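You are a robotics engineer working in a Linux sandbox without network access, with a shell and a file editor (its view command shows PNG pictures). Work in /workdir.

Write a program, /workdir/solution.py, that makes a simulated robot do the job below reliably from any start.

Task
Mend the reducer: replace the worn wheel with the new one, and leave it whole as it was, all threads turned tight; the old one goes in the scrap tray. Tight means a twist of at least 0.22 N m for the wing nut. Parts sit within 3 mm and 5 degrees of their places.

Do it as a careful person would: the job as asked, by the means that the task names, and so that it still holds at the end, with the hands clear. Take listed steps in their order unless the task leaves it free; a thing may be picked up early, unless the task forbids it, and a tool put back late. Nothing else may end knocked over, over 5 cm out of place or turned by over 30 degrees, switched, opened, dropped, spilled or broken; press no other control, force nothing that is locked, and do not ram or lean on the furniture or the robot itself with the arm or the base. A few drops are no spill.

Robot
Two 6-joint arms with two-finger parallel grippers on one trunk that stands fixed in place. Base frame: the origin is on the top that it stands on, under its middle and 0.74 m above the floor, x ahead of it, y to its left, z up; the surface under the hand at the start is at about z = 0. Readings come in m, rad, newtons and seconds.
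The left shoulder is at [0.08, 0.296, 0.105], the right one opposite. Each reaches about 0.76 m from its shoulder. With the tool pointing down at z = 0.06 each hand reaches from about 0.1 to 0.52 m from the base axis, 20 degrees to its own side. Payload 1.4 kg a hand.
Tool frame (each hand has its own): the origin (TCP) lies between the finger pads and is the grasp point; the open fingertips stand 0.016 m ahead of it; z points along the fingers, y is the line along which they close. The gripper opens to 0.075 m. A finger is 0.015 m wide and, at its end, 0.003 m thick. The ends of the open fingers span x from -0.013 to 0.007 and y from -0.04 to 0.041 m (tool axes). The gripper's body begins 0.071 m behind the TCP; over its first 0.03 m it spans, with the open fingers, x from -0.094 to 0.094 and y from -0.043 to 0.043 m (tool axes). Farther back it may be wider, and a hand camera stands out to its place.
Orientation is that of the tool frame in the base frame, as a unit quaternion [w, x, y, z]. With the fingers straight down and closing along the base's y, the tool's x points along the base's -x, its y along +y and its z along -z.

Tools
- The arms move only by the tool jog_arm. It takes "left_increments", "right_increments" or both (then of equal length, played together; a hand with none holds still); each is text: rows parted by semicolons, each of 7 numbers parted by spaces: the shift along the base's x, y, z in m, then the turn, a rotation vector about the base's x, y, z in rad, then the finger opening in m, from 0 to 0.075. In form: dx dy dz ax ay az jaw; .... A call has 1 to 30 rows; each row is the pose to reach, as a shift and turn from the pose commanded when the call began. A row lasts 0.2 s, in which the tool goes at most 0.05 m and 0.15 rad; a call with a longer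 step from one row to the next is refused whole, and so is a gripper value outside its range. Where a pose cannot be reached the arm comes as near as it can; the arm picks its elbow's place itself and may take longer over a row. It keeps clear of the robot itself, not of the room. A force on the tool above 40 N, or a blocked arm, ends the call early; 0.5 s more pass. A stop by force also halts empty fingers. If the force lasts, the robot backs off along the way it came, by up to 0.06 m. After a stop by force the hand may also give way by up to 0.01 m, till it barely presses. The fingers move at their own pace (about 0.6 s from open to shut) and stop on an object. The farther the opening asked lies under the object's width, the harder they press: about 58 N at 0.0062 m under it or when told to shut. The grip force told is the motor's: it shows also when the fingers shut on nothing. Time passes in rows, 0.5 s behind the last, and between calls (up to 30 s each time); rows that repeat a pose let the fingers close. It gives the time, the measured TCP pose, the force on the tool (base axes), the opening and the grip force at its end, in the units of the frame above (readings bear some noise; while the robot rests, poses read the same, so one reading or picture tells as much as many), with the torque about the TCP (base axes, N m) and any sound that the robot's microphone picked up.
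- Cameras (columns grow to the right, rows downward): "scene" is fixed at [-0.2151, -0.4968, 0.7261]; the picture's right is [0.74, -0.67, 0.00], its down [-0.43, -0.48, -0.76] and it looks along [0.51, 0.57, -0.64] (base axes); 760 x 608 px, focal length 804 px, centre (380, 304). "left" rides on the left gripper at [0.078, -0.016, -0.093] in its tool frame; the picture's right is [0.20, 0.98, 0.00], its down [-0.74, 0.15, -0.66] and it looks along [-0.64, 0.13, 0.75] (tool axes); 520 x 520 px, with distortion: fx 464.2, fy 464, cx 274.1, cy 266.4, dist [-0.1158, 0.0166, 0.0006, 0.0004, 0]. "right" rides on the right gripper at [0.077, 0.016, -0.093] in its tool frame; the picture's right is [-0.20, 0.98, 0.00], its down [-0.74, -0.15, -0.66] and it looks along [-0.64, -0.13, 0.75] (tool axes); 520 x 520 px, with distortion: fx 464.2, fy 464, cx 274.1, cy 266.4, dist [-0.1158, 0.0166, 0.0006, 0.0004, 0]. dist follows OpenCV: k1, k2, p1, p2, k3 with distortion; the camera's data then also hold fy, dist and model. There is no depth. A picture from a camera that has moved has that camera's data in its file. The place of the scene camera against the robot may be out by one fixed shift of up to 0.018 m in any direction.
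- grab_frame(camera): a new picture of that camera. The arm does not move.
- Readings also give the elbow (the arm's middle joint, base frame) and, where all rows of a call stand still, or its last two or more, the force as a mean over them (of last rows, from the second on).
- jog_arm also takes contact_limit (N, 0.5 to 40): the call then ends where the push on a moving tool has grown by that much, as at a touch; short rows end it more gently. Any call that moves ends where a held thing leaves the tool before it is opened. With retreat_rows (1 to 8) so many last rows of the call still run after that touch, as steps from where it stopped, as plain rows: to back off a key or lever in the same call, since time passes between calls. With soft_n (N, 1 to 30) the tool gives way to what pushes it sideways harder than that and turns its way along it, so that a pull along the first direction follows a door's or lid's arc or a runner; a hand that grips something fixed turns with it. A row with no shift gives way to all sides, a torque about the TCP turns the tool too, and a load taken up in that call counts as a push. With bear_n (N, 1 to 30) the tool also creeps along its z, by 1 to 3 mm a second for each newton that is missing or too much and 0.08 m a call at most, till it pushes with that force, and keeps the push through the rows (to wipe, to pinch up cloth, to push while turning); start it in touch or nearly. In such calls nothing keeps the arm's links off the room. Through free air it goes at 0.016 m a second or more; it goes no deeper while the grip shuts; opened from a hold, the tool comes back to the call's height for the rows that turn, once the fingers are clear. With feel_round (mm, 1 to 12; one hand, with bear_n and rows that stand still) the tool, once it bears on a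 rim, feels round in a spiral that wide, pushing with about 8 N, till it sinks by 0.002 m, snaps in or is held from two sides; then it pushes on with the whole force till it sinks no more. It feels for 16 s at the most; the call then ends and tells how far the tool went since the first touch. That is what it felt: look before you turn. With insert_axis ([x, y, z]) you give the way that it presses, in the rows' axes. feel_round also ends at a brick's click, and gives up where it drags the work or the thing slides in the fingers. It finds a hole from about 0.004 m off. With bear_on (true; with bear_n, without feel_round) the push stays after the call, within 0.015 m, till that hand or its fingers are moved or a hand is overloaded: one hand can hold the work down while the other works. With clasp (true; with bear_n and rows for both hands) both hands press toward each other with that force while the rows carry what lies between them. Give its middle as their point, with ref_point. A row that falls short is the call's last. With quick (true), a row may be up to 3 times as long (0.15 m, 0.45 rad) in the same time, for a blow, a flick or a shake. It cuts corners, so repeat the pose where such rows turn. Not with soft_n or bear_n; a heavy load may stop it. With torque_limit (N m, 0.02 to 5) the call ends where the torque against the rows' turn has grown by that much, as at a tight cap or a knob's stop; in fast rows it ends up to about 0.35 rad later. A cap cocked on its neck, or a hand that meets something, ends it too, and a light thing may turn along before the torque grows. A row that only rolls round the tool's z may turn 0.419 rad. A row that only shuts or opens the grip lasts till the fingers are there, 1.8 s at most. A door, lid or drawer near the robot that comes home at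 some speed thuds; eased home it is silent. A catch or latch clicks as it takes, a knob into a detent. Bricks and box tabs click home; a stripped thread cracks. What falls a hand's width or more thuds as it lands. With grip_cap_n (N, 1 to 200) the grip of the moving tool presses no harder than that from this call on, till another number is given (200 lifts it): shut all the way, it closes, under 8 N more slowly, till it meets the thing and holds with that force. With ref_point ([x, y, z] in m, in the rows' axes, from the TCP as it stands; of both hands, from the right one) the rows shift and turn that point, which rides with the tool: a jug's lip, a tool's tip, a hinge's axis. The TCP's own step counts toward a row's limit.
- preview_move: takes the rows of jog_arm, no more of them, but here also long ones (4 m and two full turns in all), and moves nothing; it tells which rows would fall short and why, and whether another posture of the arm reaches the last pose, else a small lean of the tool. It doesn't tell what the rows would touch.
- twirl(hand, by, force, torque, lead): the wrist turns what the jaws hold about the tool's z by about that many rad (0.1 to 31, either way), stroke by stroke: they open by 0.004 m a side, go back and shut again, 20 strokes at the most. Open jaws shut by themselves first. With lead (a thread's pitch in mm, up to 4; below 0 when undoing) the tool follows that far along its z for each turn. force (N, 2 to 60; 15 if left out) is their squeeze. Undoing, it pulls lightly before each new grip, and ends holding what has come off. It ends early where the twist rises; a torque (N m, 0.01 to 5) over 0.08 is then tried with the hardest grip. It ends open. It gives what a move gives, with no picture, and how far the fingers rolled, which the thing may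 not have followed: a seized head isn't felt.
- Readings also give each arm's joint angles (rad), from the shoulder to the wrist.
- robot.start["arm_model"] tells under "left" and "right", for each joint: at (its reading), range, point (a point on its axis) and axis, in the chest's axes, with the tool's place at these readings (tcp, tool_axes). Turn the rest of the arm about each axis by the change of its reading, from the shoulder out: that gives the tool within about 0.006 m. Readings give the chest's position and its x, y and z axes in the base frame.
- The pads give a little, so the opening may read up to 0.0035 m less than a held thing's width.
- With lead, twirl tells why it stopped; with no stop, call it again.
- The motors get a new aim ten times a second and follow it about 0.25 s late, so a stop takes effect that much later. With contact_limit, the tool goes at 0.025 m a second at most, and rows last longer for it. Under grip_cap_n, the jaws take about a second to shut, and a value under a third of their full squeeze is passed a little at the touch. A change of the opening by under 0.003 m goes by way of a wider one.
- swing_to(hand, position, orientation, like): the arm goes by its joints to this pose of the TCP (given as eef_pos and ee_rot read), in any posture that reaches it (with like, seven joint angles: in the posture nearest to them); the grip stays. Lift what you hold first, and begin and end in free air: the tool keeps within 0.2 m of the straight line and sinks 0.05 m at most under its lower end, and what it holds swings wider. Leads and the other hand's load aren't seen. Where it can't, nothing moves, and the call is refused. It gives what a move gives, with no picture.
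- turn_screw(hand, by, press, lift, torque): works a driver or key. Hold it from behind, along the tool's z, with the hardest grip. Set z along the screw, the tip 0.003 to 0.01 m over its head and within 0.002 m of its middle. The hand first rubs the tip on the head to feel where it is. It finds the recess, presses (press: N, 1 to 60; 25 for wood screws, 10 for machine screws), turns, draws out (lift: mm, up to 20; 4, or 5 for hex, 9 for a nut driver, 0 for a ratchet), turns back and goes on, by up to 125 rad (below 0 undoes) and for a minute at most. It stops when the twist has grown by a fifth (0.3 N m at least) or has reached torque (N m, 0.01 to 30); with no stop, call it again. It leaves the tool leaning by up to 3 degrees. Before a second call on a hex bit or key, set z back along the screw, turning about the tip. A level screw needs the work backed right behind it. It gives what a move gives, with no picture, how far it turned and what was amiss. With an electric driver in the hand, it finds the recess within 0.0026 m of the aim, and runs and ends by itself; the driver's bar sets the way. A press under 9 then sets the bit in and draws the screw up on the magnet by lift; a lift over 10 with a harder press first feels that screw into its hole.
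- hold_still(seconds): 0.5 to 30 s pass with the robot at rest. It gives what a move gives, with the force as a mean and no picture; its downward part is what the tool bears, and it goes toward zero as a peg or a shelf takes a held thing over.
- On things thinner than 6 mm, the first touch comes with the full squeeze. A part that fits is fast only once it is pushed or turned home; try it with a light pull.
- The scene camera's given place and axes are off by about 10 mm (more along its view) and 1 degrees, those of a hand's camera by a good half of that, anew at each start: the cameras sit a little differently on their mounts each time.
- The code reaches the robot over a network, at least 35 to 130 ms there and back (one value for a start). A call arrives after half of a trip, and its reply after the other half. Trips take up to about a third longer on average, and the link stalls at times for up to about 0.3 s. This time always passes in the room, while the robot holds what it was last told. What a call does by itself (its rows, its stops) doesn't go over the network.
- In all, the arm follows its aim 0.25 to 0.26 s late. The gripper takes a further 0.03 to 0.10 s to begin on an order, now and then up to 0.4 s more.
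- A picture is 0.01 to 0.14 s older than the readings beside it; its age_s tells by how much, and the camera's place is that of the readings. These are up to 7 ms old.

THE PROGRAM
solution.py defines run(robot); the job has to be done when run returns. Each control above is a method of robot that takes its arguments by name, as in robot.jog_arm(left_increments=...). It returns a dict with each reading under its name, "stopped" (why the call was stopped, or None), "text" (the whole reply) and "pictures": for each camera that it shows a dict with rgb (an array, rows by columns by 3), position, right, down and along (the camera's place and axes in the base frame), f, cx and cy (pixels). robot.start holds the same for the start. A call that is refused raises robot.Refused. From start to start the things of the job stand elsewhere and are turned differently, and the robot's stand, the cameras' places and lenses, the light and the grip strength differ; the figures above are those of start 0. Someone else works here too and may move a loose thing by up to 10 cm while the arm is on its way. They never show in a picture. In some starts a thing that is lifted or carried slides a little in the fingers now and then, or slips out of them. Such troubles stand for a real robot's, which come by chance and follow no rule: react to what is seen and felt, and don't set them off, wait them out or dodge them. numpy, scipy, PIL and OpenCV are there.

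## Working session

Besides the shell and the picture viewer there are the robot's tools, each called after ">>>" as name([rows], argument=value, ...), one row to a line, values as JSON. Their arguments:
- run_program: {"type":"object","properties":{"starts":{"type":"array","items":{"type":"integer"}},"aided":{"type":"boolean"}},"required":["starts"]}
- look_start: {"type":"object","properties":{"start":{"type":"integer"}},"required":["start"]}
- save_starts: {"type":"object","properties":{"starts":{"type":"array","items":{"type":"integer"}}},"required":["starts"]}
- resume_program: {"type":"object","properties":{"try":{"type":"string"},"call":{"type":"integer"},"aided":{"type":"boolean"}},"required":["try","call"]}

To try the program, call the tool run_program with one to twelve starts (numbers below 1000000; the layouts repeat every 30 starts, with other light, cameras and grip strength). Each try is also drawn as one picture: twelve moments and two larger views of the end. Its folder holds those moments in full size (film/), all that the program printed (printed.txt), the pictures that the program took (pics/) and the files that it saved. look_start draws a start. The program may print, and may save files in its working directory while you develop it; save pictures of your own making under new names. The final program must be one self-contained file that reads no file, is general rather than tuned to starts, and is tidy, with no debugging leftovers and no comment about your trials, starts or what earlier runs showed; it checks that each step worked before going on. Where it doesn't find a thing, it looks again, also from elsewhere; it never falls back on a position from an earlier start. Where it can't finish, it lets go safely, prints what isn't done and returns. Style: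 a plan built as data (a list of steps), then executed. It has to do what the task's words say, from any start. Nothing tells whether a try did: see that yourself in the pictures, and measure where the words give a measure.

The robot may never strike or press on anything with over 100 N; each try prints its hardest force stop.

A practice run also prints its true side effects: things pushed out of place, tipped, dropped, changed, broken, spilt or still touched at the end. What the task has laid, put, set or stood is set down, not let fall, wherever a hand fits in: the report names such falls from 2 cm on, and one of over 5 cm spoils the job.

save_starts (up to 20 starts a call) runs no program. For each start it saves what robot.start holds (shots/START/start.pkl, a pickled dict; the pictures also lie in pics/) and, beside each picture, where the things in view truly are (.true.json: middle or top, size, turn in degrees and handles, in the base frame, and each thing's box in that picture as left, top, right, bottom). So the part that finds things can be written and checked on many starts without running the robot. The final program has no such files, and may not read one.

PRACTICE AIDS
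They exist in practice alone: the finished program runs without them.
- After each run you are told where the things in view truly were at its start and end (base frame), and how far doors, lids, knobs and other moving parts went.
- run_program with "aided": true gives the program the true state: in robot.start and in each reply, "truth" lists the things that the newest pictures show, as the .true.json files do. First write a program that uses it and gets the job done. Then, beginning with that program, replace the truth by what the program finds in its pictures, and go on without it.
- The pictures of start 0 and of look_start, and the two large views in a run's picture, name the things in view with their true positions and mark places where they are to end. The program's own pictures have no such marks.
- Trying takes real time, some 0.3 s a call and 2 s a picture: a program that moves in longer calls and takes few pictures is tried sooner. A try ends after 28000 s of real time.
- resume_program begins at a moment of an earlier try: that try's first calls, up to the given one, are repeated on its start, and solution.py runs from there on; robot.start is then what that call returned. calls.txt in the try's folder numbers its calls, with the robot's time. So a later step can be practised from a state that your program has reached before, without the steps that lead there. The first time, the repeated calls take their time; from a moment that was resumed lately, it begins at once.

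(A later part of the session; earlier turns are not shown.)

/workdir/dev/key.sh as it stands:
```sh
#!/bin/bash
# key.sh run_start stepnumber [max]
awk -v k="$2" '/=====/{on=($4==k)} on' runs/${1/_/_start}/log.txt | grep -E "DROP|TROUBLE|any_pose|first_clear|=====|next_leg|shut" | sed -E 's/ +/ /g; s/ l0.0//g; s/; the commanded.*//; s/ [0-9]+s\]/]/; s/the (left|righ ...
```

```bash
cd /workdir && cat src/h_job.py src/i_run.py
```

```text
# ---------------------------------------------------------------- handling the parts

ROCKING = DEG * np.array([1.2, -1.2, 2.5, -2.5, 4.5, -4.5])
TIGHT = 0.52            # N m as the mean of two readings, of which the wrist's own friction makes about 0.1
WINDUP = 2.0            # N m per radian at most, once a nut bears on the cover

Leg = namedtuple("Leg", "cost grip goal carrier")


class Fitter(Bench):
    """Takes, carries, fits and screws the parts.  `gripped` is the width of what the fingers hold.
    While that is a nut, `wrist` is the hand's yaw, which ranges over a half turn from `stroke`.
    `key` is the side of the shaft that bore the key, and `shaft_turn` how far it has been knocked round.
    `home` is where the reducer stood, if it had to be moved."""

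    gripped = stroke = wrist = key = shaft_turn = home = None

    # choosing grips and ways

    def strain(self, arm, part, T, carrier):
        """For each of YAWS, how awkward it is for an arm to hold a part that stands at T."""
        strain, postures = np.full(len(YAWS), np.inf), {}
        mounted = carrier is self.reducer
        if mounted and arm is not self.main:
            return strain
        heights = self.table.heights([self.bulk, *self.besides(part)], 6)
        for k, yaw in enumerate(YAWS):
            grip = part.grip_pose(T, yaw)
            q, points = arm.joints_for(grip), np.r_[apply(grip, hand_points(part.opening + 8)), arm.wrist_points(grip)]
            if q is None or abs(q[5]) > arm.chain.range[5, 1] - 0.15:
                continue
            if arm.joints_for(raised(grip, part.peg + 3 - T[2, 3] if mounted else 32)) is None:
                continue
            squeeze = 0 if mounted else max(0, 6 - self.clearance(points, heights))
            if squeeze < 14:
                strain[k], postures[k] = q[5] ** 2 + 0.4 * squeeze + 5 * part.failures(yaw), q
        order = sorted(postures, key=lambda k: postures[k][5])
        for side in (order[len(order) // 2:], order[:len(order) // 2][::-1]) if arm is self.arm else ():
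            while side and (rows := arm.barred([postures[k] for k in side], part.opening + 8)):
                strain[side[rows[0]]], side = np.inf, side[rows[0] + 1:]
        return strain + 2 * (np.isinf(np.roll(strain, 1)) | np.isinf(np.roll(strain, -1)))

    def easiest(self, part, start, goals, carrier, before, after):
        """The easiest leg from a pose to one of the goals, given the strains at both ends."""
        def along(strain, T):
            return strain[np.round((yaw_of(T) + part.grips) / YAWS[1]).astype(int) % len(YAWS)]
        costs = np.array([along(before, start) + along(after, goal) for goal in goals])
        goal, grip = np.unravel_index(np.argmin(costs), costs.shape)
        return Leg(costs[goal, grip], part.grips[grip], goals[goal], carrier)

    def free_places(self, part, arms):
        """Places near the reducer.  A light part goes farther out, to the middle of the arm's reach
        and clear of the ways that the heavy ones take."""
        places, hub, cover = self.table.places, self.reducer.at[:3, 3], self.cover
        light = part.weight < 1
        liking = -0.1 * np.abs(norm(places - hub) - (270 if light else 0))
        if light:
            parked = next(self.free_places(cover, [self.main]), cover.at) if cover.carrier else cover.at
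            ways = np.vstack([np.linspace(hub, end[:3, 3], 10) for end in (self.tray.at, self.new.at, parked)])
            liking += 0.3 * np.minimum(norm(places[..., None, :] - ways).min(-1), 135)
            liking -= 0.25 * np.maximum(np.abs(norm(places[..., :2] - self.arm.foot) - 275) - 20, 0)
        return self.table.free_places(part.radius, self.besides(part), arms, liking)

    def next_leg(self, part, goals, carrier):
        """How the arm in use brings a part to one of the goals, or else to a place on the table
        from which it can be brought there.  Without goals, any free place will do."""
        arm = self.arm
        here = self.strain(arm, part, part.at, part.carrier)
        ends = {other: self.strain(other, part, goals[0], carrier) for other in self.arms} if goals else {arm: None}
        if goals and (leg := self.easiest(part, part.at, goals, carrier, here, ends[arm])).cost < np.inf:
            return leg
        for other in sorted(ends, key=lambda other: other is not arm):
            if np.isinf(here).all() or goals and np.isinf(ends[other]).all():
                continue
            least, best = np.inf, None
            for rank, place in enumerate(self.free_places(part, {arm, other})):
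                down = self.strain(arm, part, place, None)
                up = down if other is arm else self.strain(other, part, place, None)
                for yaw in YAWS:
                    leg = self.easiest(part, part.at, [turned(place, yaw)], None, here, down)
                    onward = self.easiest(part, leg.goal, goals, carrier, up, ends[other]).cost if goals else 0
                    if leg.cost + onward + 0.5 * rank < least:
                        least, best = leg.cost + onward + 0.5 * rank, leg
                if least < here.min() + 2:
                    break
            if best:
                return best
        return None

    def first_clear(self, part, holds):
        """Of some (cost, tool pose, width) for holding a part, the cheapest that the hand can get to,
        if need be with less of a margin to the slope."""
        arm, heights = self.arm, self.table.heights(self.besides(part), 4) + 0.1
        maps = [heights, heights - np.minimum(self.table.slope, 40)]
        for obstacles, (_, T, width) in itertools.product(maps, sorted(holds, key=lambda hold: hold[0])):
            jaw, poses = min(width + 16, 75), [raised(T, 25), T @ pose([0, 0, -25]), T]
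            points = hand_points(jaw)
            points = points[(np.abs(points[:, 1]) > jaw / 2) | (points[:, 2] < -55)]
            room = min(self.clearance(apply(P, points), obstacles) for P in poses)
            if room > (3 if part.fallen else -1) and self.clearance(arm.wrist_points(T), heights) > 0:
                inward = pose(np.r_[-15 * heading(arm.bearing(T)), 0])
                path = [arm.joints_for(P) for P in poses + [inward @ P for P in poses]]
                if all(q is not None for q in path) and not arm.barred(path, jaw):
                    part.failed.append(yaw_of(T))
                    return T, width
        raise Trouble(f"the hand has no room for the {part.name}")

    def awkwardness(self, T):
        """A cost for how far the wrist is rolled, and the tool leans, in pose T."""
        return 0.1 * wrap(yaw_of(T) - self.arm.bearing(T)) ** 2 + 0.5 * (np.pi - lean_of(T)) ** 2

    # taking

    def check_mounted(self, part):
        if not self.inspect(part):
            raise Trouble(f"the {part.name} is not to be seen in the reducer")

    def grasp(self, part, grip):
        """Shut the fingers on a part, with the hand at yaw `grip` against it."""
        def target(above):
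            return raised(part.grip_pose(part.at, yaw_of(part.at) + grip), above)
        arm, mounted = self.arm, part.carrier is self.reducer
        part.failed.append(yaw_of(target(0)))
        self.travel(target(max(part.peg - part.at[2, 3] - 10, 25) if mounted else 25),
                    part.opening + (0 if mounted else 8), within=2)
        for above in (12, 0):
            shot = self.arm.snap()
            if mounted:
                self.align(shot)
            elif not self.follow(shot, part):
                raise Trouble(f"the {part.name} is not where it was")
            arm.go(target(above), pace=8, within=1.2 if above else 0.7)
        self.shut(part, part.width)

    def shut(self, part, width):
        self.arm.go(width - 6.5, free=False)
        if abs(self.arm.width - width) > 2.5:
            raise Trouble(f"the fingers missed the {part.name}")
        self.gripped = width
        part.failed.clear()

    def check_hold(self, shot):
        """Measure how the held part sits in the fingers; it may have slid down or tipped."""
        def merit(fit):
            return fit.score - 0.04 * abs((inv(pads) @ fit.at @ inv(part.at) @ pads)[0, 3])
        arm, part = self.arm, self.held
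        axes, pads = arm.at[:3, :3], arm.at @ pose([0, 0, PADS])
        guesses = [pads @ pose([0, 0, slid], rot([0, tipped * DEG, 0])) @ inv(pads) @ part.at
                   for slid in (-3, 0, 3, 6, 9) for tipped in range(-20, 21, 5)]
        snug = refined([(shot, ())], part.shape, part.at, (0.7, 0.7, 0.7, 0.5, 0.7, 1.5), axes)
        loose = max((refined([(shot, ())], part.shape, T, (1.2, 1, 2, 1.5, 4, 3), axes, (6, 4, 3, 3, 2, 2))
                     for T in likely_poses(shot, part.shape, guesses, (), 24, 5)), key=merit)
        fit = loose if merit(loose) > merit(snug) + 0.06 else snug
        if fit.score < 0.4 and not part.fallen or abs(arm.width - self.gripped) > 2.5:
            raise Trouble(f"the {part.name} has slipped")
        if not part.fallen:
            part.put(fit.at, arm)

    def carrying(self, T):
        """The tool's pose that brings the held part to T."""
        return T @ inv(self.held.local)

    def feed(self, T, slack, floor=-np.inf):
        """Slide the held part along its peg to T, rocking it if it catches.
        Tells whether it came within `slack` of there, or of the height `floor` that stops it."""
        def arrived():
            return abs(self.held.at[2, 3] - max(T[2, 3], floor)) < slack
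        self.arm.go(self.carrying(T), pace=4, free=False)
        for start, end in zip(np.r_[0, ROCKING], ROCKING):
            if arrived():
                break
            turns = np.linspace(start, end, int(abs(end - start) / (0.5 * DEG)) + 2)[1:]
            self.arm.go(*[self.carrying(turned(T, turn)) for turn in turns], free=False)
        return arrived()

    def draw_off(self):
        """Lift the held part straight off its peg."""
        part = self.held
        base = upright(*(self.reducer.at @ part.seat)[:2, 3], 0, yaw_of(part.at))
        first = min(part.at[2, 3] + 8, part.peg + 3)
        for z in np.linspace(first, part.peg + 3, int((part.peg + 3 - first) / 12) + 2):
            if not self.feed(raised(base, z), 5):
                raise Trouble(f"the {part.name} does not come off")

    def take(self, part, grip):
        arm, mounted = self.arm, part.carrier is self.reducer
        self.grasp(part, grip)
        hand = inv(self.reducer.at) @ arm.at
        self.put(part, part.at, arm)
        part.local[1, 3], arm.load = 0, part.weight * UP
        if mounted:
            self.draw_off()
        else:
            arm.go(raised(arm.at, 12), pace=5, free=False)
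        shot = self.arm.snap()
        self.check_hold(shot)
        if mounted and part is self.worn and self.key is None:
            self.key = yaw_of(hand @ part.local) + keyway_turn(shot, part.at)
            self.new.seat = turned(self.new.seat, self.key)

    # putting

    def release(self, part):
        """Ease the pressure, open the fingers and lift them clear of a part."""
        self.arm.load = np.zeros(3)
        self.arm.go(min(self.gripped + 16, 75) if part.fallen else part.opening, free=False)
        self.arm.go(self.arm.leaning(raised(self.arm.at, 55 if part.fallen else 28)), pace=8)

    def let_go(self, carrier):
        part = self.held
        self.put(part, part.at if part.fallen else level(part.at), carrier)
        self.release(part)

    def set_down(self, goal, carrier):
        """Stand the held part on the table or in the tray."""
        arm, part = self.arm, self.held
        if carrier:
            if not self.see(carrier):
                raise Trouble(f"the {carrier.name} is not where it was")
            goal = pose(carrier.at[:3, 3] + 4 * UP, goal[:3, :3])
        self.travel(self.carrying(raised(goal, 12)), within=2.5)
        self.check_hold(self.arm.snap())
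        for depth in (3, 6, 9, 12):
            arm.go(arm.leaning(self.carrying(raised(goal, -depth))), pace=4, free=False)
            if part.at[2, 3] > goal[2, 3] - depth + 2.3:
                break
        if abs(part.at[2, 3] - goal[2, 3]) > 8:
            raise Trouble(f"the {part.name} finds no footing")
        self.let_go(carrier)
        if not (part.fallen or self.follow(self.arm.snap(), part) or self.see(part)):
            raise Trouble(f"the {part.name} does not stand where it was put")

    def slide_on(self, goal):
        """Thread the held part on its peg and lower it as far as it goes."""
        def target(z, shift=(0, 0)):
            onto_key = self.shaft_turn if part is self.new and z > 37 else 0
            return self.reducer.at @ upright(*part.seat[:2, 3] + shift, z, yaw + onto_key)
        arm, part, yaw = self.arm, self.held, yaw_of(inv(self.reducer.at) @ goal)
        self.travel(self.carrying(target(part.peg + 16)))
        for shift in ((0, 0), (0.9, 0.5), (-0.9, 0.5), (0, -1)):
            for within in (1.0, 0.5):
                shot = self.arm.snap()
                self.check_hold(shot)
                if lean_of(pose(R=DOWN) @ part.local) > 7 * DEG:
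                    raise Trouble(f"the {part.name} has tipped in the fingers")
                self.align(shot)
                arm.go(self.carrying(target(part.peg + 3, shift)), within=within)
            heights = np.linspace(part.peg - 5, part.rest - 4, int((part.peg - part.rest - 2) / 7) + 2)
            if (all(self.feed(target(z), 4.2) for z in heights[:-1])
                    and self.feed(target(heights[-1]), 1.5, part.rest)):
                self.let_go(self.reducer)
                shot = self.arm.snap()
                self.align(shot)
                if not self.on_peg(shot, part):
                    self.check_mounted(part)
                return
            self.draw_off()
        raise Trouble(f"the {part.name} does not go on")

    def lay_down(self):
        """Put the held part on a free place, as nearly upright as the hand can turn it."""
        part, holds = self.held, []
        for rank, place in enumerate(self.free_places(part, [self.arm])):
            for yaw, pitch in itertools.product(YAWS[::2], range(-45, 46, 5)):
                T = pose(place[:3, 3], (hand_pose(0, 0, 0, yaw, pitch * DEG) @ part.local)[:3, :3])
                tool = self.carrying(raised(T, -apply(T, part.hull)[:, 2].min()))
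                steady = any(low <= lean_of(T) / DEG <= high for low, high in part.steady)
                cost = 1.5 * lean_of(T) + (0 if steady else 3) + self.awkwardness(tool) + 0.03 * rank
                holds.append((cost + part.failures(yaw), tool, self.gripped))
        tool, _ = self.first_clear(part, holds)
        self.set_down(tool @ part.local, None)
        part.failed.clear()

    def stand_up(self, part):
        """With a leaning hand, take a part that has fallen or stands in a cramped place,
        and put it on a free place as nearly upright as may be."""
        arm, holds = self.arm, []
        for span in part.spans if part.fallen else part.spans[:1]:
            for yaw, pitch in itertools.product(YAWS, DEG * np.array(span.pitches)):
                T = part.at @ hand_pose(0, 0, span.height, yaw, pitch) @ pose([0, 0, -PADS])
                if lean_of(T) > 130 * DEG:
                    cost = abs(pitch) - 0.6 * min(abs(pitch), 0.7) + self.awkwardness(T) + part.failures(yaw_of(T))
                    holds.append((cost, T, span.width))
        T, width = self.first_clear(part, holds)
        self.travel(T @ pose([0, 0, -25]), min(width + 16, 75), within=2)
        grip, shot = inv(part.at) @ T, arm.snap()
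        fit = self.match(shot, part, [part.at], [2] * 6, 30, part.all_round)
        if fit.score > GLIMPSED:
            part.put(fit.at)
        for back in (12, 0):
            arm.go(part.at @ grip @ pose([0, 0, -back]), pace=8, within=1.5)
        self.shut(part, width)
        self.put(part, arm.at @ inv(grip), arm)
        arm.load = part.weight * UP
        arm.go(arm.leaning(raised(arm.at, 25)), pace=5, free=False)
        self.lay_down()

    def move(self, part, goals, carrier):
        """Make one leg of a part's way to one of the goals."""
        leg = self.next_leg(part, goals, carrier)
        other = next(arm for arm in self.arms if arm is not self.arm)
        if not leg and other.distance(part.at) < REACH + 30 and part.carrier is not self.reducer:
            self.use(other)
            leg = self.see(part) and self.next_leg(part, goals, carrier)
        if part.spans and part.carrier is not self.reducer and (not leg or len(part.failed) in (2, 3)):
            self.locate(part, self.arm_for(part.at, None))
            return self.stand_up(part)
        if not leg:
            raise Trouble(f"no arm can move the {part.name}")
        if not leg.carrier and not self.vacant(leg.goal, part.radius):
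            raise Trouble(f"the place for the {part.name} is taken")
        self.take(part, leg.grip)
        if leg.carrier is self.reducer:
            self.slide_on(leg.goal)
        else:
            self.set_down(leg.goal, leg.carrier)

    def bring(self, part, arrived, carrier=None, places=()):
        """Move a part, leg by leg, till it has arrived: at one of these places in a carrier, else on the table."""
        for _ in range(8):
            self.locate(part, carrier and self.arm_for(carrier.at, self.main))
            if part.fallen and not arrived():
                self.stand_up(part)
            elif not arrived():
                self.move(part, [carrier.at @ place for place in places], carrier)
            if arrived():
                return
        raise Trouble(f"the {part.name} does not get to its place")

    # screwing

    def stroke_for(self, nut):
        """The hand's least yaw in the easiest half turn that it can give a nut; None if it has no room."""
        strain = self.strain(self.main, nut, self.reducer.at @ nut.seat, self.reducer)
        totals = sum(np.roll(strain, -k) for k in range(len(YAWS) // 2 + 1))
        return YAWS[np.argmin(totals)] if np.isfinite(totals).any() else None

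    def grip_nut(self, nut):
        self.check_mounted(nut)
        self.stroke = self.stroke_for(nut)
        if self.stroke is None:
            raise Trouble(f"the hand has no room to turn the {nut.name}")
        self.wrist = self.stroke + (yaw_of(nut.at) - self.stroke) % np.pi
        self.grasp(nut, self.wrist - yaw_of(nut.at))

    def spin(self, nut, angle, press=0.0):
        """Turn a gripped nut counterclockwise by `angle`, with a new grip after each half turn."""
        def arc(turn, rise=0.0, sink=0.0):
            shares = np.linspace(0, 1, int(abs(turn) / 0.4) + 2)[1:]
            poses = [nut.grip_pose(raised(nut.at, s * rise - sink), self.wrist + s * turn) for s in shares]
            self.wrist += turn
            return poses

        def room():
            return np.clip(angle, self.stroke - self.wrist, self.stroke + np.pi - self.wrist)
        while abs(angle) > 0.02:
            regrip = [nut.opening, *arc(-np.sign(angle) * np.pi), nut.width - 6.5] if abs(room()) < 0.01 else []
            turn = room()
            rise = np.clip(nut.local[2, 3] + LEAD * turn / (2 * np.pi), nut.seat[2, 3], nut.rest) - nut.local[2, 3]
            self.arm.go(*regrip, *arc(turn, rise, press), quick=True, free=False)
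            nut.put(turned(raised(nut.at, rise), turn), self.reducer)
            angle -= turn
            if abs(self.arm.width - nut.width) > 3:
                raise Trouble(f"the fingers lost the {nut.name}")

    # sliding the reducer

    def roomier_place(self):
        """The nearest clear place for the reducer at which both nuts are farther from the arm's foot."""
        def nearest_nut(shift):
            return min(self.main.distance(pose(shift) @ nut.at) for nut in self.nuts)
        room = self.table.room(self.table.heights([trunk(), self.tray, self.new], 0) == 0)
        corners = apply(self.reducer.at, np.vstack(self.reducer.shape.bodies))
        shifts = [shift for shift in box(range(-90, 91, 5), range(-90, 91, 5), [0])
                  if nearest_nut(shift) > max(148, nearest_nut(0 * UP) + 8)]
        return self.reducer.at[:3, 3] + min(
            shifts, key=lambda shift: norm(shift) - 2 * min(25, room[self.table.cells(corners + shift)].min()))

    def slide_reducer(self, place, slack):
        """Slide the closed reducer to within `slack` of a place, by the boss of its cover
        and bearing a part of its weight."""
        arm, reducer, cover = self.main, self.reducer, self.cover
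        for _ in range(4):
            self.check_mounted(cover)
            way = place - reducer.at[:3, 3]
            if norm(way) < slack:
                return
            strain = sum(self.strain(arm, cover, pose(share * way) @ cover.at, reducer) for share in (0, 1))
            self.grasp(cover, self.easiest(cover, cover.at, [cover.at], reducer, strain, strain).grip)
            grip, stood, aim, moved, going = arm.at, reducer.at, np.zeros(3), np.zeros(3), True
            arm.load = 12 * UP + 14 * unit(way)
            while going and moved @ unit(way) < norm(way) + 2.5 and norm(aim - moved) < 30:
                left = way + 4 * unit(way) - moved
                aim += unit(left) * min(norm(left), 10)
                going = arm.go(pose(aim) @ grip, pace=3, free=False)
                moved = gap(arm.at, grip)[:3] * [1, 1, 0]
                reducer.put(pose(moved - 3 * unit(way)) @ stood)
            arm.load = np.zeros(3)
            arm.go(reducer.at @ inv(stood) @ grip, pace=8, free=False)
            self.release(cover)
            if not going:
                cover.failed.append(yaw_of(grip))
        raise Trouble("the reducer does not slide")

    # the steps

    def make_room(self):
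        """If the hand would meet its own arm in turning a nut, slide the reducer outward."""
        for _ in range(3):
            self.check_mounted(self.cover)
            if all(self.stroke_for(nut) is not None for nut in self.nuts):
                return
            self.home = self.reducer.at[:3, 3] if self.home is None else self.home
            self.slide_reducer(self.roomier_place(), 4)

    def slide_back(self):
        if self.home is not None:
            self.slide_reducer(self.home, 12)

    def lay_aside(self, part):
        self.bring(part, lambda: not part.carrier and not part.fallen)

    def unscrew(self, nut):
        if nut.carrier is self.reducer:
            self.grip_nut(nut)
            turns = (nut.rest - nut.local[2, 3]) / LEAD + 0.6
            for _ in range(2):
                self.spin(nut, np.pi * turns)
                self.align(self.arm.snap())
            self.release(nut)
        self.lay_aside(nut)

    def scrap(self, part):
        """Set a part down in the tray.  If it has fallen in and cannot be taken again, it stays as it lies."""
        def inside():
            return np.all(np.abs(apply(inv(self.tray.at) @ part.at, part.hull)) < (63, 78, 75))
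        self.locate(self.tray)
        try:
            self.bring(part, lambda: part.carrier is self.tray and inside(), self.tray,
                       [upright(0, 0, 4, yaw) for yaw in YAWS])
        except Trouble:
            if self.held or not (part.fallen and inside()):
                raise
            self.recover()
            if not (self.survey(part) and inside()):
                raise

    def fit(self, part):
        places = [turned(part.seat, turn) for turn in (YAWS if part in self.nuts else [0])]
        self.bring(part, lambda: self.seated(part), self.reducer, places)

    def fit_wheel(self, part):
        """Look whether the key on the shaft is still where it was, and fit a wheel."""
        self.use(self.main)
        facing = wrap(yaw_of(self.reducer.at @ part.seat) + np.pi - self.main.bearing(self.reducer.at))
        shot = self.view(raised(self.reducer.at, 50), np.clip(facing, -1.4, 1.4), 85)
        turn = key_turn(shot, self.reducer.at @ part.seat) if abs(facing) < 2 and self.sight(shot) else 0
        self.shaft_turn = turn if abs(turn) > ROCKING.max() else 0
        self.fit(part)

    def screw_tight(self, nut):
        """Run a nut down till it is nearly home, then turn on by small steps till it is tight."""
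        self.grip_nut(nut)
        for _ in range(6):
            turns = (nut.local[2, 3] - nut.seat[2, 3]) / LEAD - 0.6
            if turns < 0.4:
                break
            self.spin(nut, -2 * np.pi * min(turns, 2), 1.5 * (nut.local[2, 3] > nut.rest - 1))
            counted, shot = nut.local, self.arm.snap()
            self.align(shot)
            if not self.on_peg(shot, nut) or nut.local[2, 3] < counted[2, 3] + 1:
                nut.local = counted
        else:
            raise Trouble(f"the {nut.name} does not take the thread")
        highest = [0, 0]
        for _ in range(70):
            self.spin(nut, -max((TIGHT - max(highest)) / WINDUP, 0.08))
            highest = sorted([*highest, self.arm.twist])[1:]
            if np.mean(highest) >= TIGHT:
                break
        self.release(nut)
        self.check_mounted(nut)
        if np.mean(highest) < TIGHT or nut.local[2, 3] > nut.seat[2, 3] + 1.5:
            raise Trouble(f"the {nut.name} is not tight")

    def recover(self):
        """After a mishap: put down what is still held, and get the hand clear."""
        arm, part = self.arm, self.held
        if part:
            arm.go(arm.jaw, free=False)
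            peg = self.reducer.at @ part.seat
            threaded = norm(part.at[:2, 3] - peg[:2, 3]) < 5 and part.at[2, 3] < part.peg - 2
            if abs(arm.width - self.gripped) > 4:
                part.fallen = bool(part.spans)
                over_peg = norm(part.at[:2, 3] - peg[:2, 3]) < 15
                self.put(part, level(part.at), self.reducer if over_peg and not part.fallen else None)
            elif threaded:
                for z in np.arange(part.at[2, 3] - 4, part.rest - 8, -6):
                    if not self.feed(upright(*peg[:2, 3], z, yaw_of(part.at)), 4.2, part.rest):
                        break
                self.let_go(self.reducer)
            else:
                self.lay_down()
        if arm:
            arm.load = np.zeros(3)
            arm.go(min(max(arm.jaw, arm.width + 8), 75), free=False)
            if not arm.aim_known:
                arm.back_out()
            self.travel(hand_pose(*arm.at[:2, 3], max(arm.at[2, 3], 115), yaw_of(arm.at)))

    def give_up(self):
        self.recover()
        if self.arm:
            self.withdraw()


# ---------------------------------------------------------------- the job

def make_plan(fitter):
    """The steps: what each is called, what does it, and to what."""
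    first, second = fitter.nuts
    return [
        ("find the reducer", fitter.find_reducer),
        ("map the table", fitter.map_table),
        ("find the new wheel", fitter.locate, fitter.new),
        ("find the scrap tray", fitter.locate, fitter.tray),
        ("make room to turn the wing nuts", fitter.make_room),
        ("take off the first wing nut", fitter.unscrew, first),
        ("take off the second wing nut", fitter.unscrew, second),
        ("take off the cover", fitter.lay_aside, fitter.cover),
        ("take off the spacer", fitter.lay_aside, fitter.spacer),
        ("put the worn wheel in the scrap tray", fitter.scrap, fitter.worn),
        ("fit the new wheel", fitter.fit_wheel, fitter.new),
        ("fit the spacer", fitter.fit, fitter.spacer),
        ("fit the cover", fitter.fit, fitter.cover),
        ("put on the first wing nut", fitter.fit, first),
        ("tighten the first wing nut", fitter.screw_tight, first),
        ("put on the second wing nut", fitter.fit, second),
        ("tighten the second wing nut", fitter.screw_tight, second),
        ("leave the reducer where it stood", fitter.slide_back),
        ("take the hand away", fitter.withdraw),
    ]


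def attempt(fitter, name, action, *things):
    """Do a step, and after a mishap try it again; tells whether it got done."""
    for mishaps in range(7):
        try:
            if mishaps:
                fitter.recover()
            action(*things)
            return True
        except Exception as trouble:
            print(f"{name}: {trouble}")
    return False


def run(robot):
    fitter = Fitter(robot)
    plan = make_plan(fitter)
    for index, step in enumerate(plan):
        if not attempt(fitter, *step):
            attempt(fitter, "let go", fitter.give_up)
            print("Not done: " + "; ".join(name for name, *_ in plan[index:]))
            return
    print("The reducer is mended.")
```

```bash
cd /workdir && cat src/f_things.py && cat runs/038_start269/printed.txt && dev/key.sh 038_269 7 30
```

```text
# ---------------------------------------------------------------- what is on the table

YAWS = np.arange(36) * 10 * DEG
LEAD = 1.0              # of the studs' thread

# A line through a part's axis along which the fingers can hold it, with the degrees
# by which the hand may be pitched about that line.
Span = namedtuple("Span", "height width pitches")


class Thing:
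    """Something that stands on the table or rides on a `carrier`: the reducer, the tray or a hand.
    It looks the same after a turn by `period`; radius and height are those of its bulk."""

    def __init__(self, name, shape, radius, height, period, colour):
        self.name, self.shape, self.radius, self.height = name, shape, radius, height
        self.period, self.colour = period, colour
        self.carrier = self.local = None
        self.fallen, self.spans = False, ()

    @property
    def at(self):
        """Its pose, or None while it has not been found."""
        base = self.carrier.at if self.carrier else np.eye(4)
        return None if base is None or self.local is None else base @ self.local

    def put(self, T, carrier=None):
        self.carrier, self.local = carrier, inv(carrier.at) @ T if carrier else T

    def turns(self):
        """Turns to try when looking for it."""
        count = int(self.period * self.radius / 6 + 0.5)
        return np.arange(-count, count + 1) * self.period / (2 * count + 1)


class Part(Thing):
    """A part that slides on the shaft or a stud.

    width, opening: of the fingers when they hold it and when they let it go
    hold, grips:    the TCP's height over its foot, and the hand's possible yaws against its own
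    seat:           its place in the reducer
    peg, rest:      the heights of its foot where it meets the shaft or stud, and where it stops sliding
    failed:         the hand's yaws in the grips that have failed since the last good one

    While it counts as `fallen` it may lean by up to `topple`, shows the edges of the shape
    `all_round`, and is taken across one of its `spans`.  Let go at a lean within one of the
    ranges `steady` (degrees), it rights itself or stays as it is.
    """

    def __init__(self, *look, width, opening, hold, grips, weight, seat, peg, rest,
                 topple=0, all_round=None, spans=(), steady=((0, 25),)):
        super().__init__(*look)
        self.width, self.opening, self.hold, self.grips, self.weight = width, opening, hold, grips, weight
        self.seat, self.peg, self.rest, self.failed = seat, peg, rest, []
        self.topple, self.all_round, self.spans, self.steady = topple, all_round or self.shape, spans, steady
        self.hull = np.vstack([ring(r, z) for r in np.linspace(0, self.radius, 5) for z in (0, self.height)]
                              + self.shape.bodies)

    def grip_pose(self, T, yaw):
        return hand_pose(*T[:3, 3] + self.hold * UP, yaw)

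    def failures(self, yaw):
        return np.sum(np.abs(wrap(np.subtract(self.failed, yaw))) < 0.3)

    def attitudes(self):
        """Turns that cover all the ways in which it may lie after a fall."""
        step = 1.3 / np.sqrt(self.radius) + 0.03
        for lean in np.linspace(0, self.topple, round(self.topple / step) + 1):
            for side in np.linspace(0, 2 * np.pi, round(2 * np.pi * np.sin(lean) / step) + 1, endpoint=False):
                for spin in np.linspace(0, self.period, max(1, round(self.period / step)), endpoint=False):
                    yield rot(lean * np.r_[heading(side), 0]) @ rz(spin)


def wing_nut(name, stud):
    return Part(name, nut_shape(), 18, 22, np.pi, "steel", width=12.7, opening=44, hold=16.3, grips=YAWS[::18],
                weight=0.2, seat=upright(*stud, 58), peg=71, rest=64)


def side_cover():
    return Part("cover", cover_shape(), 64, 12, np.pi / 2, "blue", width=37.2, opening=56, hold=26.5,
                grips=YAWS[::9] + np.pi / 4, weight=2.5, seat=upright(0, 0, 48), peg=90, rest=48,
                topple=65 * DEG, spans=[Span(20.5, 37.2, range(-60, 31, 5))])


def spacer():
    return Part("spacer", spacer_shape(), 11, 12, 0, "steel", width=20.9, opening=38, hold=18.3, grips=YAWS,
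                weight=0.2, seat=upright(0, 0, 50), peg=90, rest=50)


def wheel(name, root, crest):
    return Part(name, wheel_shape(root, crest), 31, 17, 12 * DEG, "gold", width=29.3, opening=37, hold=33.5,
                grips=YAWS, weight=4, seat=upright(0, 0, 18), peg=90, rest=18,
                topple=np.pi, all_round=fallen_wheel_shape(root, crest), steady=[(0, 57), (82, 92), (133, 142)],
                spans=[Span(27, 29.3, range(-90, 31, 5)), Span(9, 60.5, range(-180, 180, 5))])


def trunk():
    thing = Thing("trunk", Shape().post(52, 0, 48).post(42, 48, 95), 52, 95, 0, None)
    thing.put(np.eye(4))
    return thing


class Table:
    """A map of the table: the cells that have been `viewed`, and those in which its `bare` top showed."""

    CELL = 4

    def __init__(self):
        self.places = np.mgrid[-80:640:self.CELL, -720:720:self.CELL, 0:1][..., 0].transpose(1, 2, 0).astype(float)
        self.viewed, self.bare = np.zeros((2, *self.places.shape[:2]), bool)
        self.slope = np.zeros(self.bare.shape, np.float32)

    def showing(self, shot, mask):
        """The cells that fall on a mask in a picture."""
        pixels = shot.pixels(self.places)
        return shot.shows(pixels) & (sample(mask, pixels) > 0)

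    def note(self, shot, things):
        """Enter a picture.  Whatever hides a wide part of the table right up to its back, and is neither
        one of the things nor the red tray, is taken to lean back steeply, as the leaflet on its stand does."""
        self.viewed |= self.showing(shot, shot.clear - shot.mask("red"))
        self.bare |= self.showing(shot, cv2.erode(shot.mask("green"), disc(2)))
        self.slope[:] = 0
        hidden = (~self.bare & (self.heights(things, 16) == 0)) * cv2.dilate(np.uint8(self.viewed), disc(3))
        _, patches = cv2.connectedComponents(cv2.morphologyEx(hidden, cv2.MORPH_OPEN, disc(12)))
        at_back = (np.cumsum(self.bare[::-1], 0)[::-1] < 4) & (patches > 0)
        hidden = cv2.dilate(np.uint8(np.isin(patches, patches[at_back])), np.ones((1, 17)))
        self.slope = 2 * self.CELL * np.cumsum(hidden, 0, np.float32)

    def cells(self, points):
        index = np.round((points[..., :2] - self.places[0, 0, :2]) / self.CELL).astype(np.int32)
        return tuple(np.clip(index, 0, np.subtract(self.bare.shape, 1)).T)

    def heights(self, things, margin):
        """How high the slope and the things reach in each cell, each made wider by `margin`."""
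        heights = self.slope.copy()
        bodies = [apply(thing.at, body) for thing in things for body in thing.shape.bodies]
        for body in sorted(bodies, key=lambda body: body[:, 2].max()):
            hull = cv2.convexHull(np.column_stack(self.cells(body)[::-1]).astype(np.int32))
            cv2.fillConvexPoly(heights, hull, body[:, 2].max())
        return cv2.dilate(heights, disc(round(margin / self.CELL)))

    def room(self, clear):
        """How far each cell is from the nearest one that is not clear."""
        return self.CELL * cv2.distanceTransform(np.uint8(clear), cv2.DIST_L2, 5)

    def free_places(self, radius, things, arms, liking, count=5):
        """Places for a part that all these arms reach; those with most room, and best liked, first."""
        room = self.room(self.bare & (self.heights(things, 0) == 0))
        merit = np.minimum(room, max(radius + 35, 70)) + liking
        usable = (room > radius + 10) & (self.places[..., 0] > 90)
        for arm in arms:
            distance = norm(self.places[..., :2] - arm.foot)
            usable &= (distance > 180) & (distance < 395)
            merit -= 0.15 * np.maximum(distance - 300, 0)
        for _ in range(count):
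            if usable.any():
                place = self.places[usable][np.argmax(merit[usable])]
                usable &= norm(self.places - place) > 30
                yield upright(*place)


take off the cover: no arm can move the cover
take off the cover: no arm can move the cover
take off the cover: no arm can move the cover
take off the cover: no arm can move the cover
take off the cover: no arm can move the cover
take off the cover: no arm can move the cover
take off the cover: no arm can move the cover
GAVE UP
end: call 216, 339 s (real 621)
[173] ===== 7 take off the cover
[177] next_leg cover [225.7 152.3 47.9] y0.1
[177] !!!! TROUBLE no arm can move the cover
[183] next_leg cover [225.8 152.2 47.9] y0.1
[183] !!!! TROUBLE no arm can move the cover
[189] next_leg cover [225.9 152.2 47.9] y0.2
[189] !!!! TROUBLE no arm can move the cover
[195] next_leg cover [225.8 152.2 47.9] y0.2
[195] !!!! TROUBLE no arm can move the cover
[201] next_leg cover [225.7 152. 47.9] y0.1
[201] !!!! TROUBLE no arm can move the cover
[207] next_leg cover [225.6 152.2 48. ] y0.1
[207] !!!! TROUBLE no arm can move the cover
[213] next_leg cover [225.6 152. 47.9] y0.0
[213] !!!! TROUBLE no arm can move the cover
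```

```bash
cd /workdir && cat src/g_bench.py
```

```text
# ---------------------------------------------------------------- looking and moving about

SEEN = 0.5              # the least score of a fit that is believed
PLAIN = 0.66            # the same for a thing that is not where it was expected
GLIMPSED = 0.38         # the same for a part that has fallen
REACH = 405             # how far from its foot an arm works with ease


class Bench:
    """Knows the arms and the things, finds the things and moves the hands between them.
    `main` is the arm that works on the reducer, `arm` the one in use."""

    def __init__(self, robot):
        self.robot, self.table = robot, Table()
        self.arms = [Arm(robot, side) for side in ("left", "right")]
        self.main = self.arm = None
        self.open_shape, self.closed_shape = housing_shape(), closed_shape()
        self.reducer = Thing("reducer", self.closed_shape, 64, 58, np.pi / 2, "blue")
        self.tray = Thing("scrap tray", tray_shape(), 88, 35, np.pi, "red")
        self.nuts = [wing_nut("first wing nut", STUDS[0]), wing_nut("second wing nut", STUDS[1])]
        self.cover, self.spacer = side_cover(), spacer()
        self.worn, self.new = wheel("worn wheel", 1.16, 0.39), wheel("new wheel", 1.89, 0.95)
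        self.parts = [*self.nuts, self.cover, self.spacer, self.worn, self.new]
        self.things = [trunk(), self.reducer, self.tray, *self.parts]
        for part in self.parts[:-1]:
            part.carrier, part.local = self.reducer, part.seat
        self.bulk = Thing("reducer with its nuts", closed_shape(), 64, 80, np.pi / 2, "blue")
        self.bulk.carrier, self.bulk.local = self.reducer, np.eye(4)
        for nut in self.nuts:
            self.bulk.shape.post(nut.radius, 0, 80, nut.seat[:2, 3])
        self.scene_error = np.zeros(3)

    @property
    def held(self):
        return next((part for part in self.parts if part.carrier in self.arms), None)

    def besides(self, *things):
        """All other things whose places are known."""
        return [thing for thing in self.things if thing not in things and thing.at is not None]

    def put(self, thing, T, carrier=None):
        thing.put(T, carrier)
        self.reducer.shape = self.closed_shape if self.seated(self.cover) else self.open_shape

    def seated(self, part):
        return part.carrier is self.reducer and part.local[2, 3] < part.rest + 1.5

    # moving

    def travel(self, goal, jaw=None, within=None):
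        """Go up, round the arm's foot over everything in the way, and down to the goal."""
        arm, part = self.arm, self.held
        points = hand_points(max(jaw or 0, arm.width))
        if part:
            points = np.vstack([points, apply(part.local, part.hull * [1.1, 1.1, 1]) + [0, 0, 8]])
        ends = np.array([(arm.distance(T), arm.bearing(T), wrap(yaw_of(T) - arm.bearing(T)), T[2, 3])
                         for T in (arm.at, goal)])
        out, around, roll, _ = np.abs(ends[1] - ends[0])
        count = int(max(np.hypot(out, around * ends[:, 0].max()) / 30, roll / 0.27)) + 2
        way = [hand_pose(*arm.foot + r * heading(a), z, a + w) for r, a, w, z in np.linspace(*ends, count)]
        way[1:-1] = [self.drawn_in(T, points + [0, 0, min(T[2, 3] - 135, 0)]) for T in way[1:-1]]
        heights = np.maximum(self.table.heights(self.besides(part), 16), 35 if arm.calibrated else 115)
        needs = [max(T[2, 3], min(T[2, 3] + 10 - self.clearance(apply(T, points), heights), 165)) for T in way]
        tops = np.minimum(np.maximum.accumulate(needs), np.maximum.accumulate(needs[::-1])[::-1])
        way = [arm.leaning(raised(T, top - T[2, 3])) for T, top in zip(way, tops)]
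        arm.go(way[0], way[0] if jaw in (None, arm.jaw) else jaw, *way[1:], arm.leaning(goal),
               within=within, quick=not part)

    def clearance(self, points, heights):
        """How far these points are above whatever stands under them."""
        under = heights[self.table.cells(points)]
        return np.min(points[:, 2] - under, where=under > 0, initial=np.inf)

    def drawn_in(self, T, points):
        """Pose T, brought nearer to the arm's foot till the wrist and these points of the tool clear the slope."""
        arm, slope = self.arm, self.table.slope
        while self.clearance(np.r_[apply(T, points), arm.wrist_points(T)], slope) < 0 and arm.distance(T) > 165:
            T = pose(np.r_[-8 * heading(arm.bearing(T)), 0]) @ T
        return T

    def withdraw(self, outward=0.25):
        """Bring the hand close to its own foot, high up, turned away from the middle by `outward`."""
        bearing = outward * np.sign(self.arm.foot[1])
        self.travel(hand_pose(*self.arm.foot + 175 * heading(bearing), 145, bearing), None if self.held else 75)

    def use(self, arm):
        if self.arm not in (None, arm):
            self.withdraw()
        self.arm = arm
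        if self.main and not arm.calibrated:
            self.calibrate()

    def arm_for(self, T, favourite):
        """The arm for working at T: the favourite if it reaches, else the nearer one."""
        if favourite and favourite.distance(T) < REACH:
            return favourite
        return min(self.arms, key=lambda arm: arm.distance(T))

    # looking

    def view(self, middle, turn, above):
        """A picture of a place, from so far round it and with the TCP so far above it."""
        arm = self.arm
        yaw = arm.bearing(middle) + turn
        away = middle[:2, 3] - (0.65 * above - 16) * heading(yaw) - arm.foot
        place = arm.foot + unit(away) * np.clip(norm(away), 150, 345 if arm.calibrated else 320)
        if norm(away) > 345:
            yaw = angle_of(middle[:2, 3] - place + 60 * heading(yaw))
        height = max(middle[2, 3] + above, 0 if arm.calibrated else 140)
        self.travel(self.drawn_in(hand_pose(*place, height, yaw), hand_points(75) - 25 * UP), None if self.held else 75)
        return arm.snap()

    def in_front(self, shot, T, *things):
        """What may hide these things in a picture, if they are near T."""
        return [(other.shape, inv(shot.camera) @ other.at) for other in self.besides(*things)
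                if other.carrier in self.arms or norm(other.at[:2, 3] - T[:2, 3]) < 170]

    def sight(self, shot, **options):
        """Bring the arm and the reducer into agreement by a picture; tells whether it was seen."""
        arm, reducer = self.arm, self.reducer
        others = self.in_front(shot, reducer.at, reducer, self.seated(self.cover) and self.cover)
        seen = arm.sight(shot, reducer.shape, reducer.at, others if arm.calibrated else (), **options)
        if seen and arm is self.main:
            moved = arm.shed_slide() @ reducer.at
            reducer.put(upright(*moved[:2, 3], 0, yaw_of(moved)))
            shot.camera = arm.at @ arm.mount
        return seen

    def align(self, shot):
        if not (self.sight(shot) or self.held is self.cover or self.sight(shot, slip=6, search=50)):
            raise Trouble("the reducer is not where it was")

    def calibrate(self):
        """Learn the errors of the arm in use from pictures of its fingers and of the reducer."""
        arm, seen = self.arm, 0
        for outward in (0.25, 0.8, -0.3):
            self.withdraw(outward)
            if arm.find_mount():
                break
        else:
            raise Trouble(f"the {arm.side} camera does not show its fingers")
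        arm.pivot = self.reducer.at
        for turn, above in [(0, 85), (1.5, 65), (0.7, 55), (-0.8, 60), (-1.5, 70)]:
            shot = self.view(raised(self.reducer.at, 58), turn if arm is self.main else turn / 3, above)
            if self.sight(shot, search=30 if seen else 100):
                seen, arm.calibrated = seen + 1, True
                if arm is self.main:
                    self.orient(shot)
        if seen < 3:
            arm.errors, arm.doubt, arm.calibrated = np.zeros(18), np.diag(ERROR_SPREAD ** 2), False
            raise Trouble(f"the {arm.side} camera does not show the reducer")

    def orient(self, shot):
        """Of the four ways in which the square reducer may stand, take the one that explains most."""
        whole = closed_shape()
        for nut in self.nuts:
            whole.add(nut.shape, nut.seat)
        ways = [turned(self.reducer.at, k * np.pi / 2) for k in range(4)]
        fits = [refined([(shot, ())], whole, T, [0.5] * 6, reaches=(3, 2)) for T in ways]
        merits = [(fit.score - 0.4) * fit.count - (10 if k else 0) for k, fit in enumerate(fits)]
        self.reducer.put(ways[np.argmax(merits)])

    def match(self, shot, thing, guesses, spread, reach, shape=None):
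        """The best fit of a thing in a picture, from guessed poses that may be `reach` pixels off."""
        others = self.in_front(shot, guesses[0], thing, thing is self.cover and self.seated(thing) and self.reducer)
        if not self.arm.calibrated:
            guesses = [raised(T, z) for T in guesses for z in range(-24, 25, 12)]
            others, spread = (), (10, 10, 12, 5, 5, 6)
        shape = shape or thing.shape
        return max((refined([(shot, others)], shape, T, spread, reaches=(8, 6, 4, 3, 2, 2)[thing.radius < 40:])
                    for T in likely_poses(shot, shape, guesses, others, reach)), key=lambda fit: fit.score)

    def spots(self, shot, thing):
        """The places within reach at which a picture shows the colour of a thing, as (score, place)."""
        others = [other for other in self.besides(thing, self.tray) if other.carrier is not thing]
        places = self.table.places[::2, ::2].reshape(-1, 3)
        distances = np.min([norm(places[:, :2] - arm.foot) for arm in self.arms], 0)
        places = places[(places[:, 0] > 10) & (distances < 480)]
        return likely_places(shot.without(others, 6), thing, places)

    def standing(self, shot, thing, T, reach):
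        """The best fit of a thing that stands near T, turned in any way.  Its like does not count."""
        fit = self.match(shot, thing, [turned(T, turn) for turn in thing.turns()], (4, 4, 2.5, 0.4, 0.4, 5), reach)
        if thing in self.parts and any(norm(other.at[:3, 3] - fit.at[:3, 3]) < 10
                                       for other in self.besides(thing, self.tray)):
            fit.score = 0
        return fit

    def recognise(self, shot, thing):
        """Find a thing that stands on the table or in the tray, anywhere in a picture."""
        spots = [(score, upright(*place, yaw_of(thing.at))) for score, place in self.spots(shot, thing)]
        fits = [self.standing(shot, thing, T, thing.radius + 12) for _, T in spots]
        fit = max([self.standing(shot, thing, thing.at, 70)] + [fit for fit in fits if fit.score > PLAIN],
                  key=lambda fit: fit.score)
        if fit.score < SEEN:
            if spots and spots[0][0] > 0.2 and thing.colour != "steel":
                thing.put(spots[0][1])
            return False
        thing.fallen = False
        if thing is self.reducer:
            thing.put(upright(*apply(fit.at, 55 * UP)[:2], 0, yaw_of(fit.at)))
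        else:
            thing.put(turned(level(fit.at), keyway_turn(shot, fit.at) if thing is self.new else 0), thing.carrier)
        return True

    def follow(self, shot, thing):
        """Measure anew a thing that stands about where it is thought to; tells whether it does."""
        fit = self.match(shot, thing, [thing.at], (3, 3, 1.5, 0.3, 0.3, 3), 20)
        if fit.score > SEEN:
            thing.put(level(fit.at), thing.carrier)
        return fit.score > SEEN

    def on_peg(self, shot, part, reach=0):
        """Measure how high a part sits on its shaft or stud, and how it is turned; tells whether it does."""
        base = self.reducer.at @ upright(*part.seat[:2, 3], 0, yaw_of(inv(self.reducer.at) @ part.at))
        guesses = [turned(raised(base, z), turn)
                   for z in np.arange(part.seat[2, 3], min(part.rest + 22, part.peg), 2) for turn in part.turns()]
        fit = self.match(shot, part, guesses, (0.3, 0.3, 2, 0.3, 0.3, 5), reach)
        if fit.score > SEEN:
            part.fallen = False
            self.put(part, upright(*base[:2, 3], fit.at[2, 3], yaw_of(fit.at)), self.reducer)
        return fit.score > SEEN

    def see(self, thing):
        """Look at the place of a thing, from other sides too if need be; tells whether it is there."""
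        for turn in (0, 0.6, -0.6, 0.2):
            before = thing.at
            shot = self.view(raised(thing.at, thing.height), turn, max(60, 1.3 * thing.radius))
            if self.arm.calibrated and not self.held:
                self.table.note(shot, self.besides())
            if self.recognise(shot, thing) and norm(thing.at[:2, 3] - before[:2, 3]) < 40:
                return True
        return False

    def survey(self, part):
        """Look from three sides and from high up for a part that has fallen; tells whether it lies there."""
        def look(place, turn):
            shot = self.view(upright(*place[:2], 50), turn, 85)
            return shot, patch_of(shot, part.colour, self.besides(part))
        shot, patch = look(part.at[:3, 3], 0)
        if not len(patch):
            return False
        place = shot.on_level(patch.mean(0), 35)[0]
        shots, patches = zip(*[look(place, turn) for turn in (0, 0.8, -0.8)])
        if not any(len(patch) for patch in patches):
            return False
        part.put(pose(place, part.at[:3, :3]))
        fit = any_pose([(shot, self.in_front(shot, part.at, part)) for shot in shots], patches, part)
        if fit.score < GLIMPSED:
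            return False
        turn = yaw_of(part.at) - yaw_of(fit.at)
        part.put(fit.at @ upright(0, 0, 0, turn - wrap(turn, part.period)))
        if lean_of(part.at) > 6 * DEG or part.at[2, 3] > 10:
            return True
        part.put(upright(*part.at[:2, 3], 0, yaw_of(part.at)))
        return self.see(part)

    def fell_back(self, part):
        """Look from high up whether a part that has fallen is on the shaft again."""
        self.use(self.main)
        shot = self.view(raised(self.reducer.at, 50), 0, 85)
        self.sight(shot)
        return self.on_peg(shot, part, 8)

    def vacant(self, T, radius):
        """Look whether the table is still empty round T."""
        shot = self.view(T, 0, 100).without(self.besides(), 14)
        taken = self.table.showing(shot, shot.mask("steel")) & (norm(self.table.places - T[:3, 3]) < radius + 4)
        if taken.sum() > 5:
            self.table.bare &= cv2.dilate(np.uint8(taken), disc(10)) == 0
        return taken.sum() <= 5

    def sweep(self):
        """Pictures of the table all round the arm in use."""
        for outward in (1.1, 0.6, 0.1, -0.4, -0.9, -1.35):
            self.withdraw(outward)
            yield self.arm.snap()

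    def clues(self, thing):
        """Places at which to look for a thing: its last, what the scene camera shows, what the hands' do."""
        def merit(shot, place):
            return 0 if thing.fallen else self.standing(shot, thing, upright(*place), thing.radius + 12).score
        if thing.local is not None:
            yield thing.at[:3, 3]
        if thing.fallen:
            yield self.reducer.at[:3, 3]
        scene = Shot(self.robot.grab_frame(camera="scene")["pictures"]["scene"])
        scene.camera = pose(self.scene_error) @ scene.camera
        if thing.colour != "steel":
            yield from [place for score, place in self.spots(scene, thing)[:2] if score > 0.12]
        for arm in sorted(self.arms, key=lambda arm: arm is not self.arm):
            self.use(arm)
            found = [(score + merit(shot, place), place)
                     for shot in self.sweep() for score, place in self.spots(shot, thing)]
            yield from [place for score, place in distinct(found, 60, 2) if score > 0.15]

    def find(self, thing, favourite=None):
        """Find a thing on the table, with the favourite arm if it reaches; tells whether it was found."""
        last, carrier = thing.at, thing.carrier
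        for place in self.clues(thing):
            self.put(thing, upright(*place[:2], 0, 0 if last is None else yaw_of(last)))
            self.use(self.arm_for(thing.at, favourite or self.main))
            if self.survey(thing) if thing.fallen else self.see(thing):
                return True
        self.put(thing, last, carrier)
        return False

    def inspect(self, part):
        """Look for a part on its shaft or stud; tells whether it is there."""
        self.use(self.main)
        for turn in (0, 0.7, -0.7):
            shot = self.view(raised(self.reducer.at @ part.seat, part.height), turn,
                             part.peg + 28 - part.seat[2, 3] - part.height)
            if not (self.sight(shot) or self.sight(shot, slip=6, search=50)):
                self.find(self.reducer)
            elif self.on_peg(shot, part):
                return True
        return False

    def locate(self, thing, favourite=None):
        """Find a thing wherever it is, looking first where it was last.
        If it is not found standing, the next search takes it for fallen."""
        mounted = thing.carrier is self.reducer or thing.fallen and self.fell_back(thing)
        if not (mounted and self.inspect(thing) or self.find(thing, favourite)
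                or thing in self.parts and thing.local is not None and self.inspect(thing)):
            thing.fallen = bool(thing.spans)
            raise Trouble(f"the {thing.name} is not to be seen")

    def find_reducer(self):
        self.main = None
        self.locate(self.reducer)
        self.main = self.arm_for(self.reducer.at, None)
        self.use(self.main)
        for score, place in self.spots(Shot(self.robot.start["pictures"]["scene"]), self.reducer)[:1]:
            if score > 0.4 and norm(self.reducer.at[:3, 3] - place) < 80:
                self.scene_error = self.reducer.at[:3, 3] - place

    def map_table(self):
        self.use(self.main)
        for shot in self.sweep():
            self.sight(shot, search=20)
            self.table.note(shot, self.besides())
```

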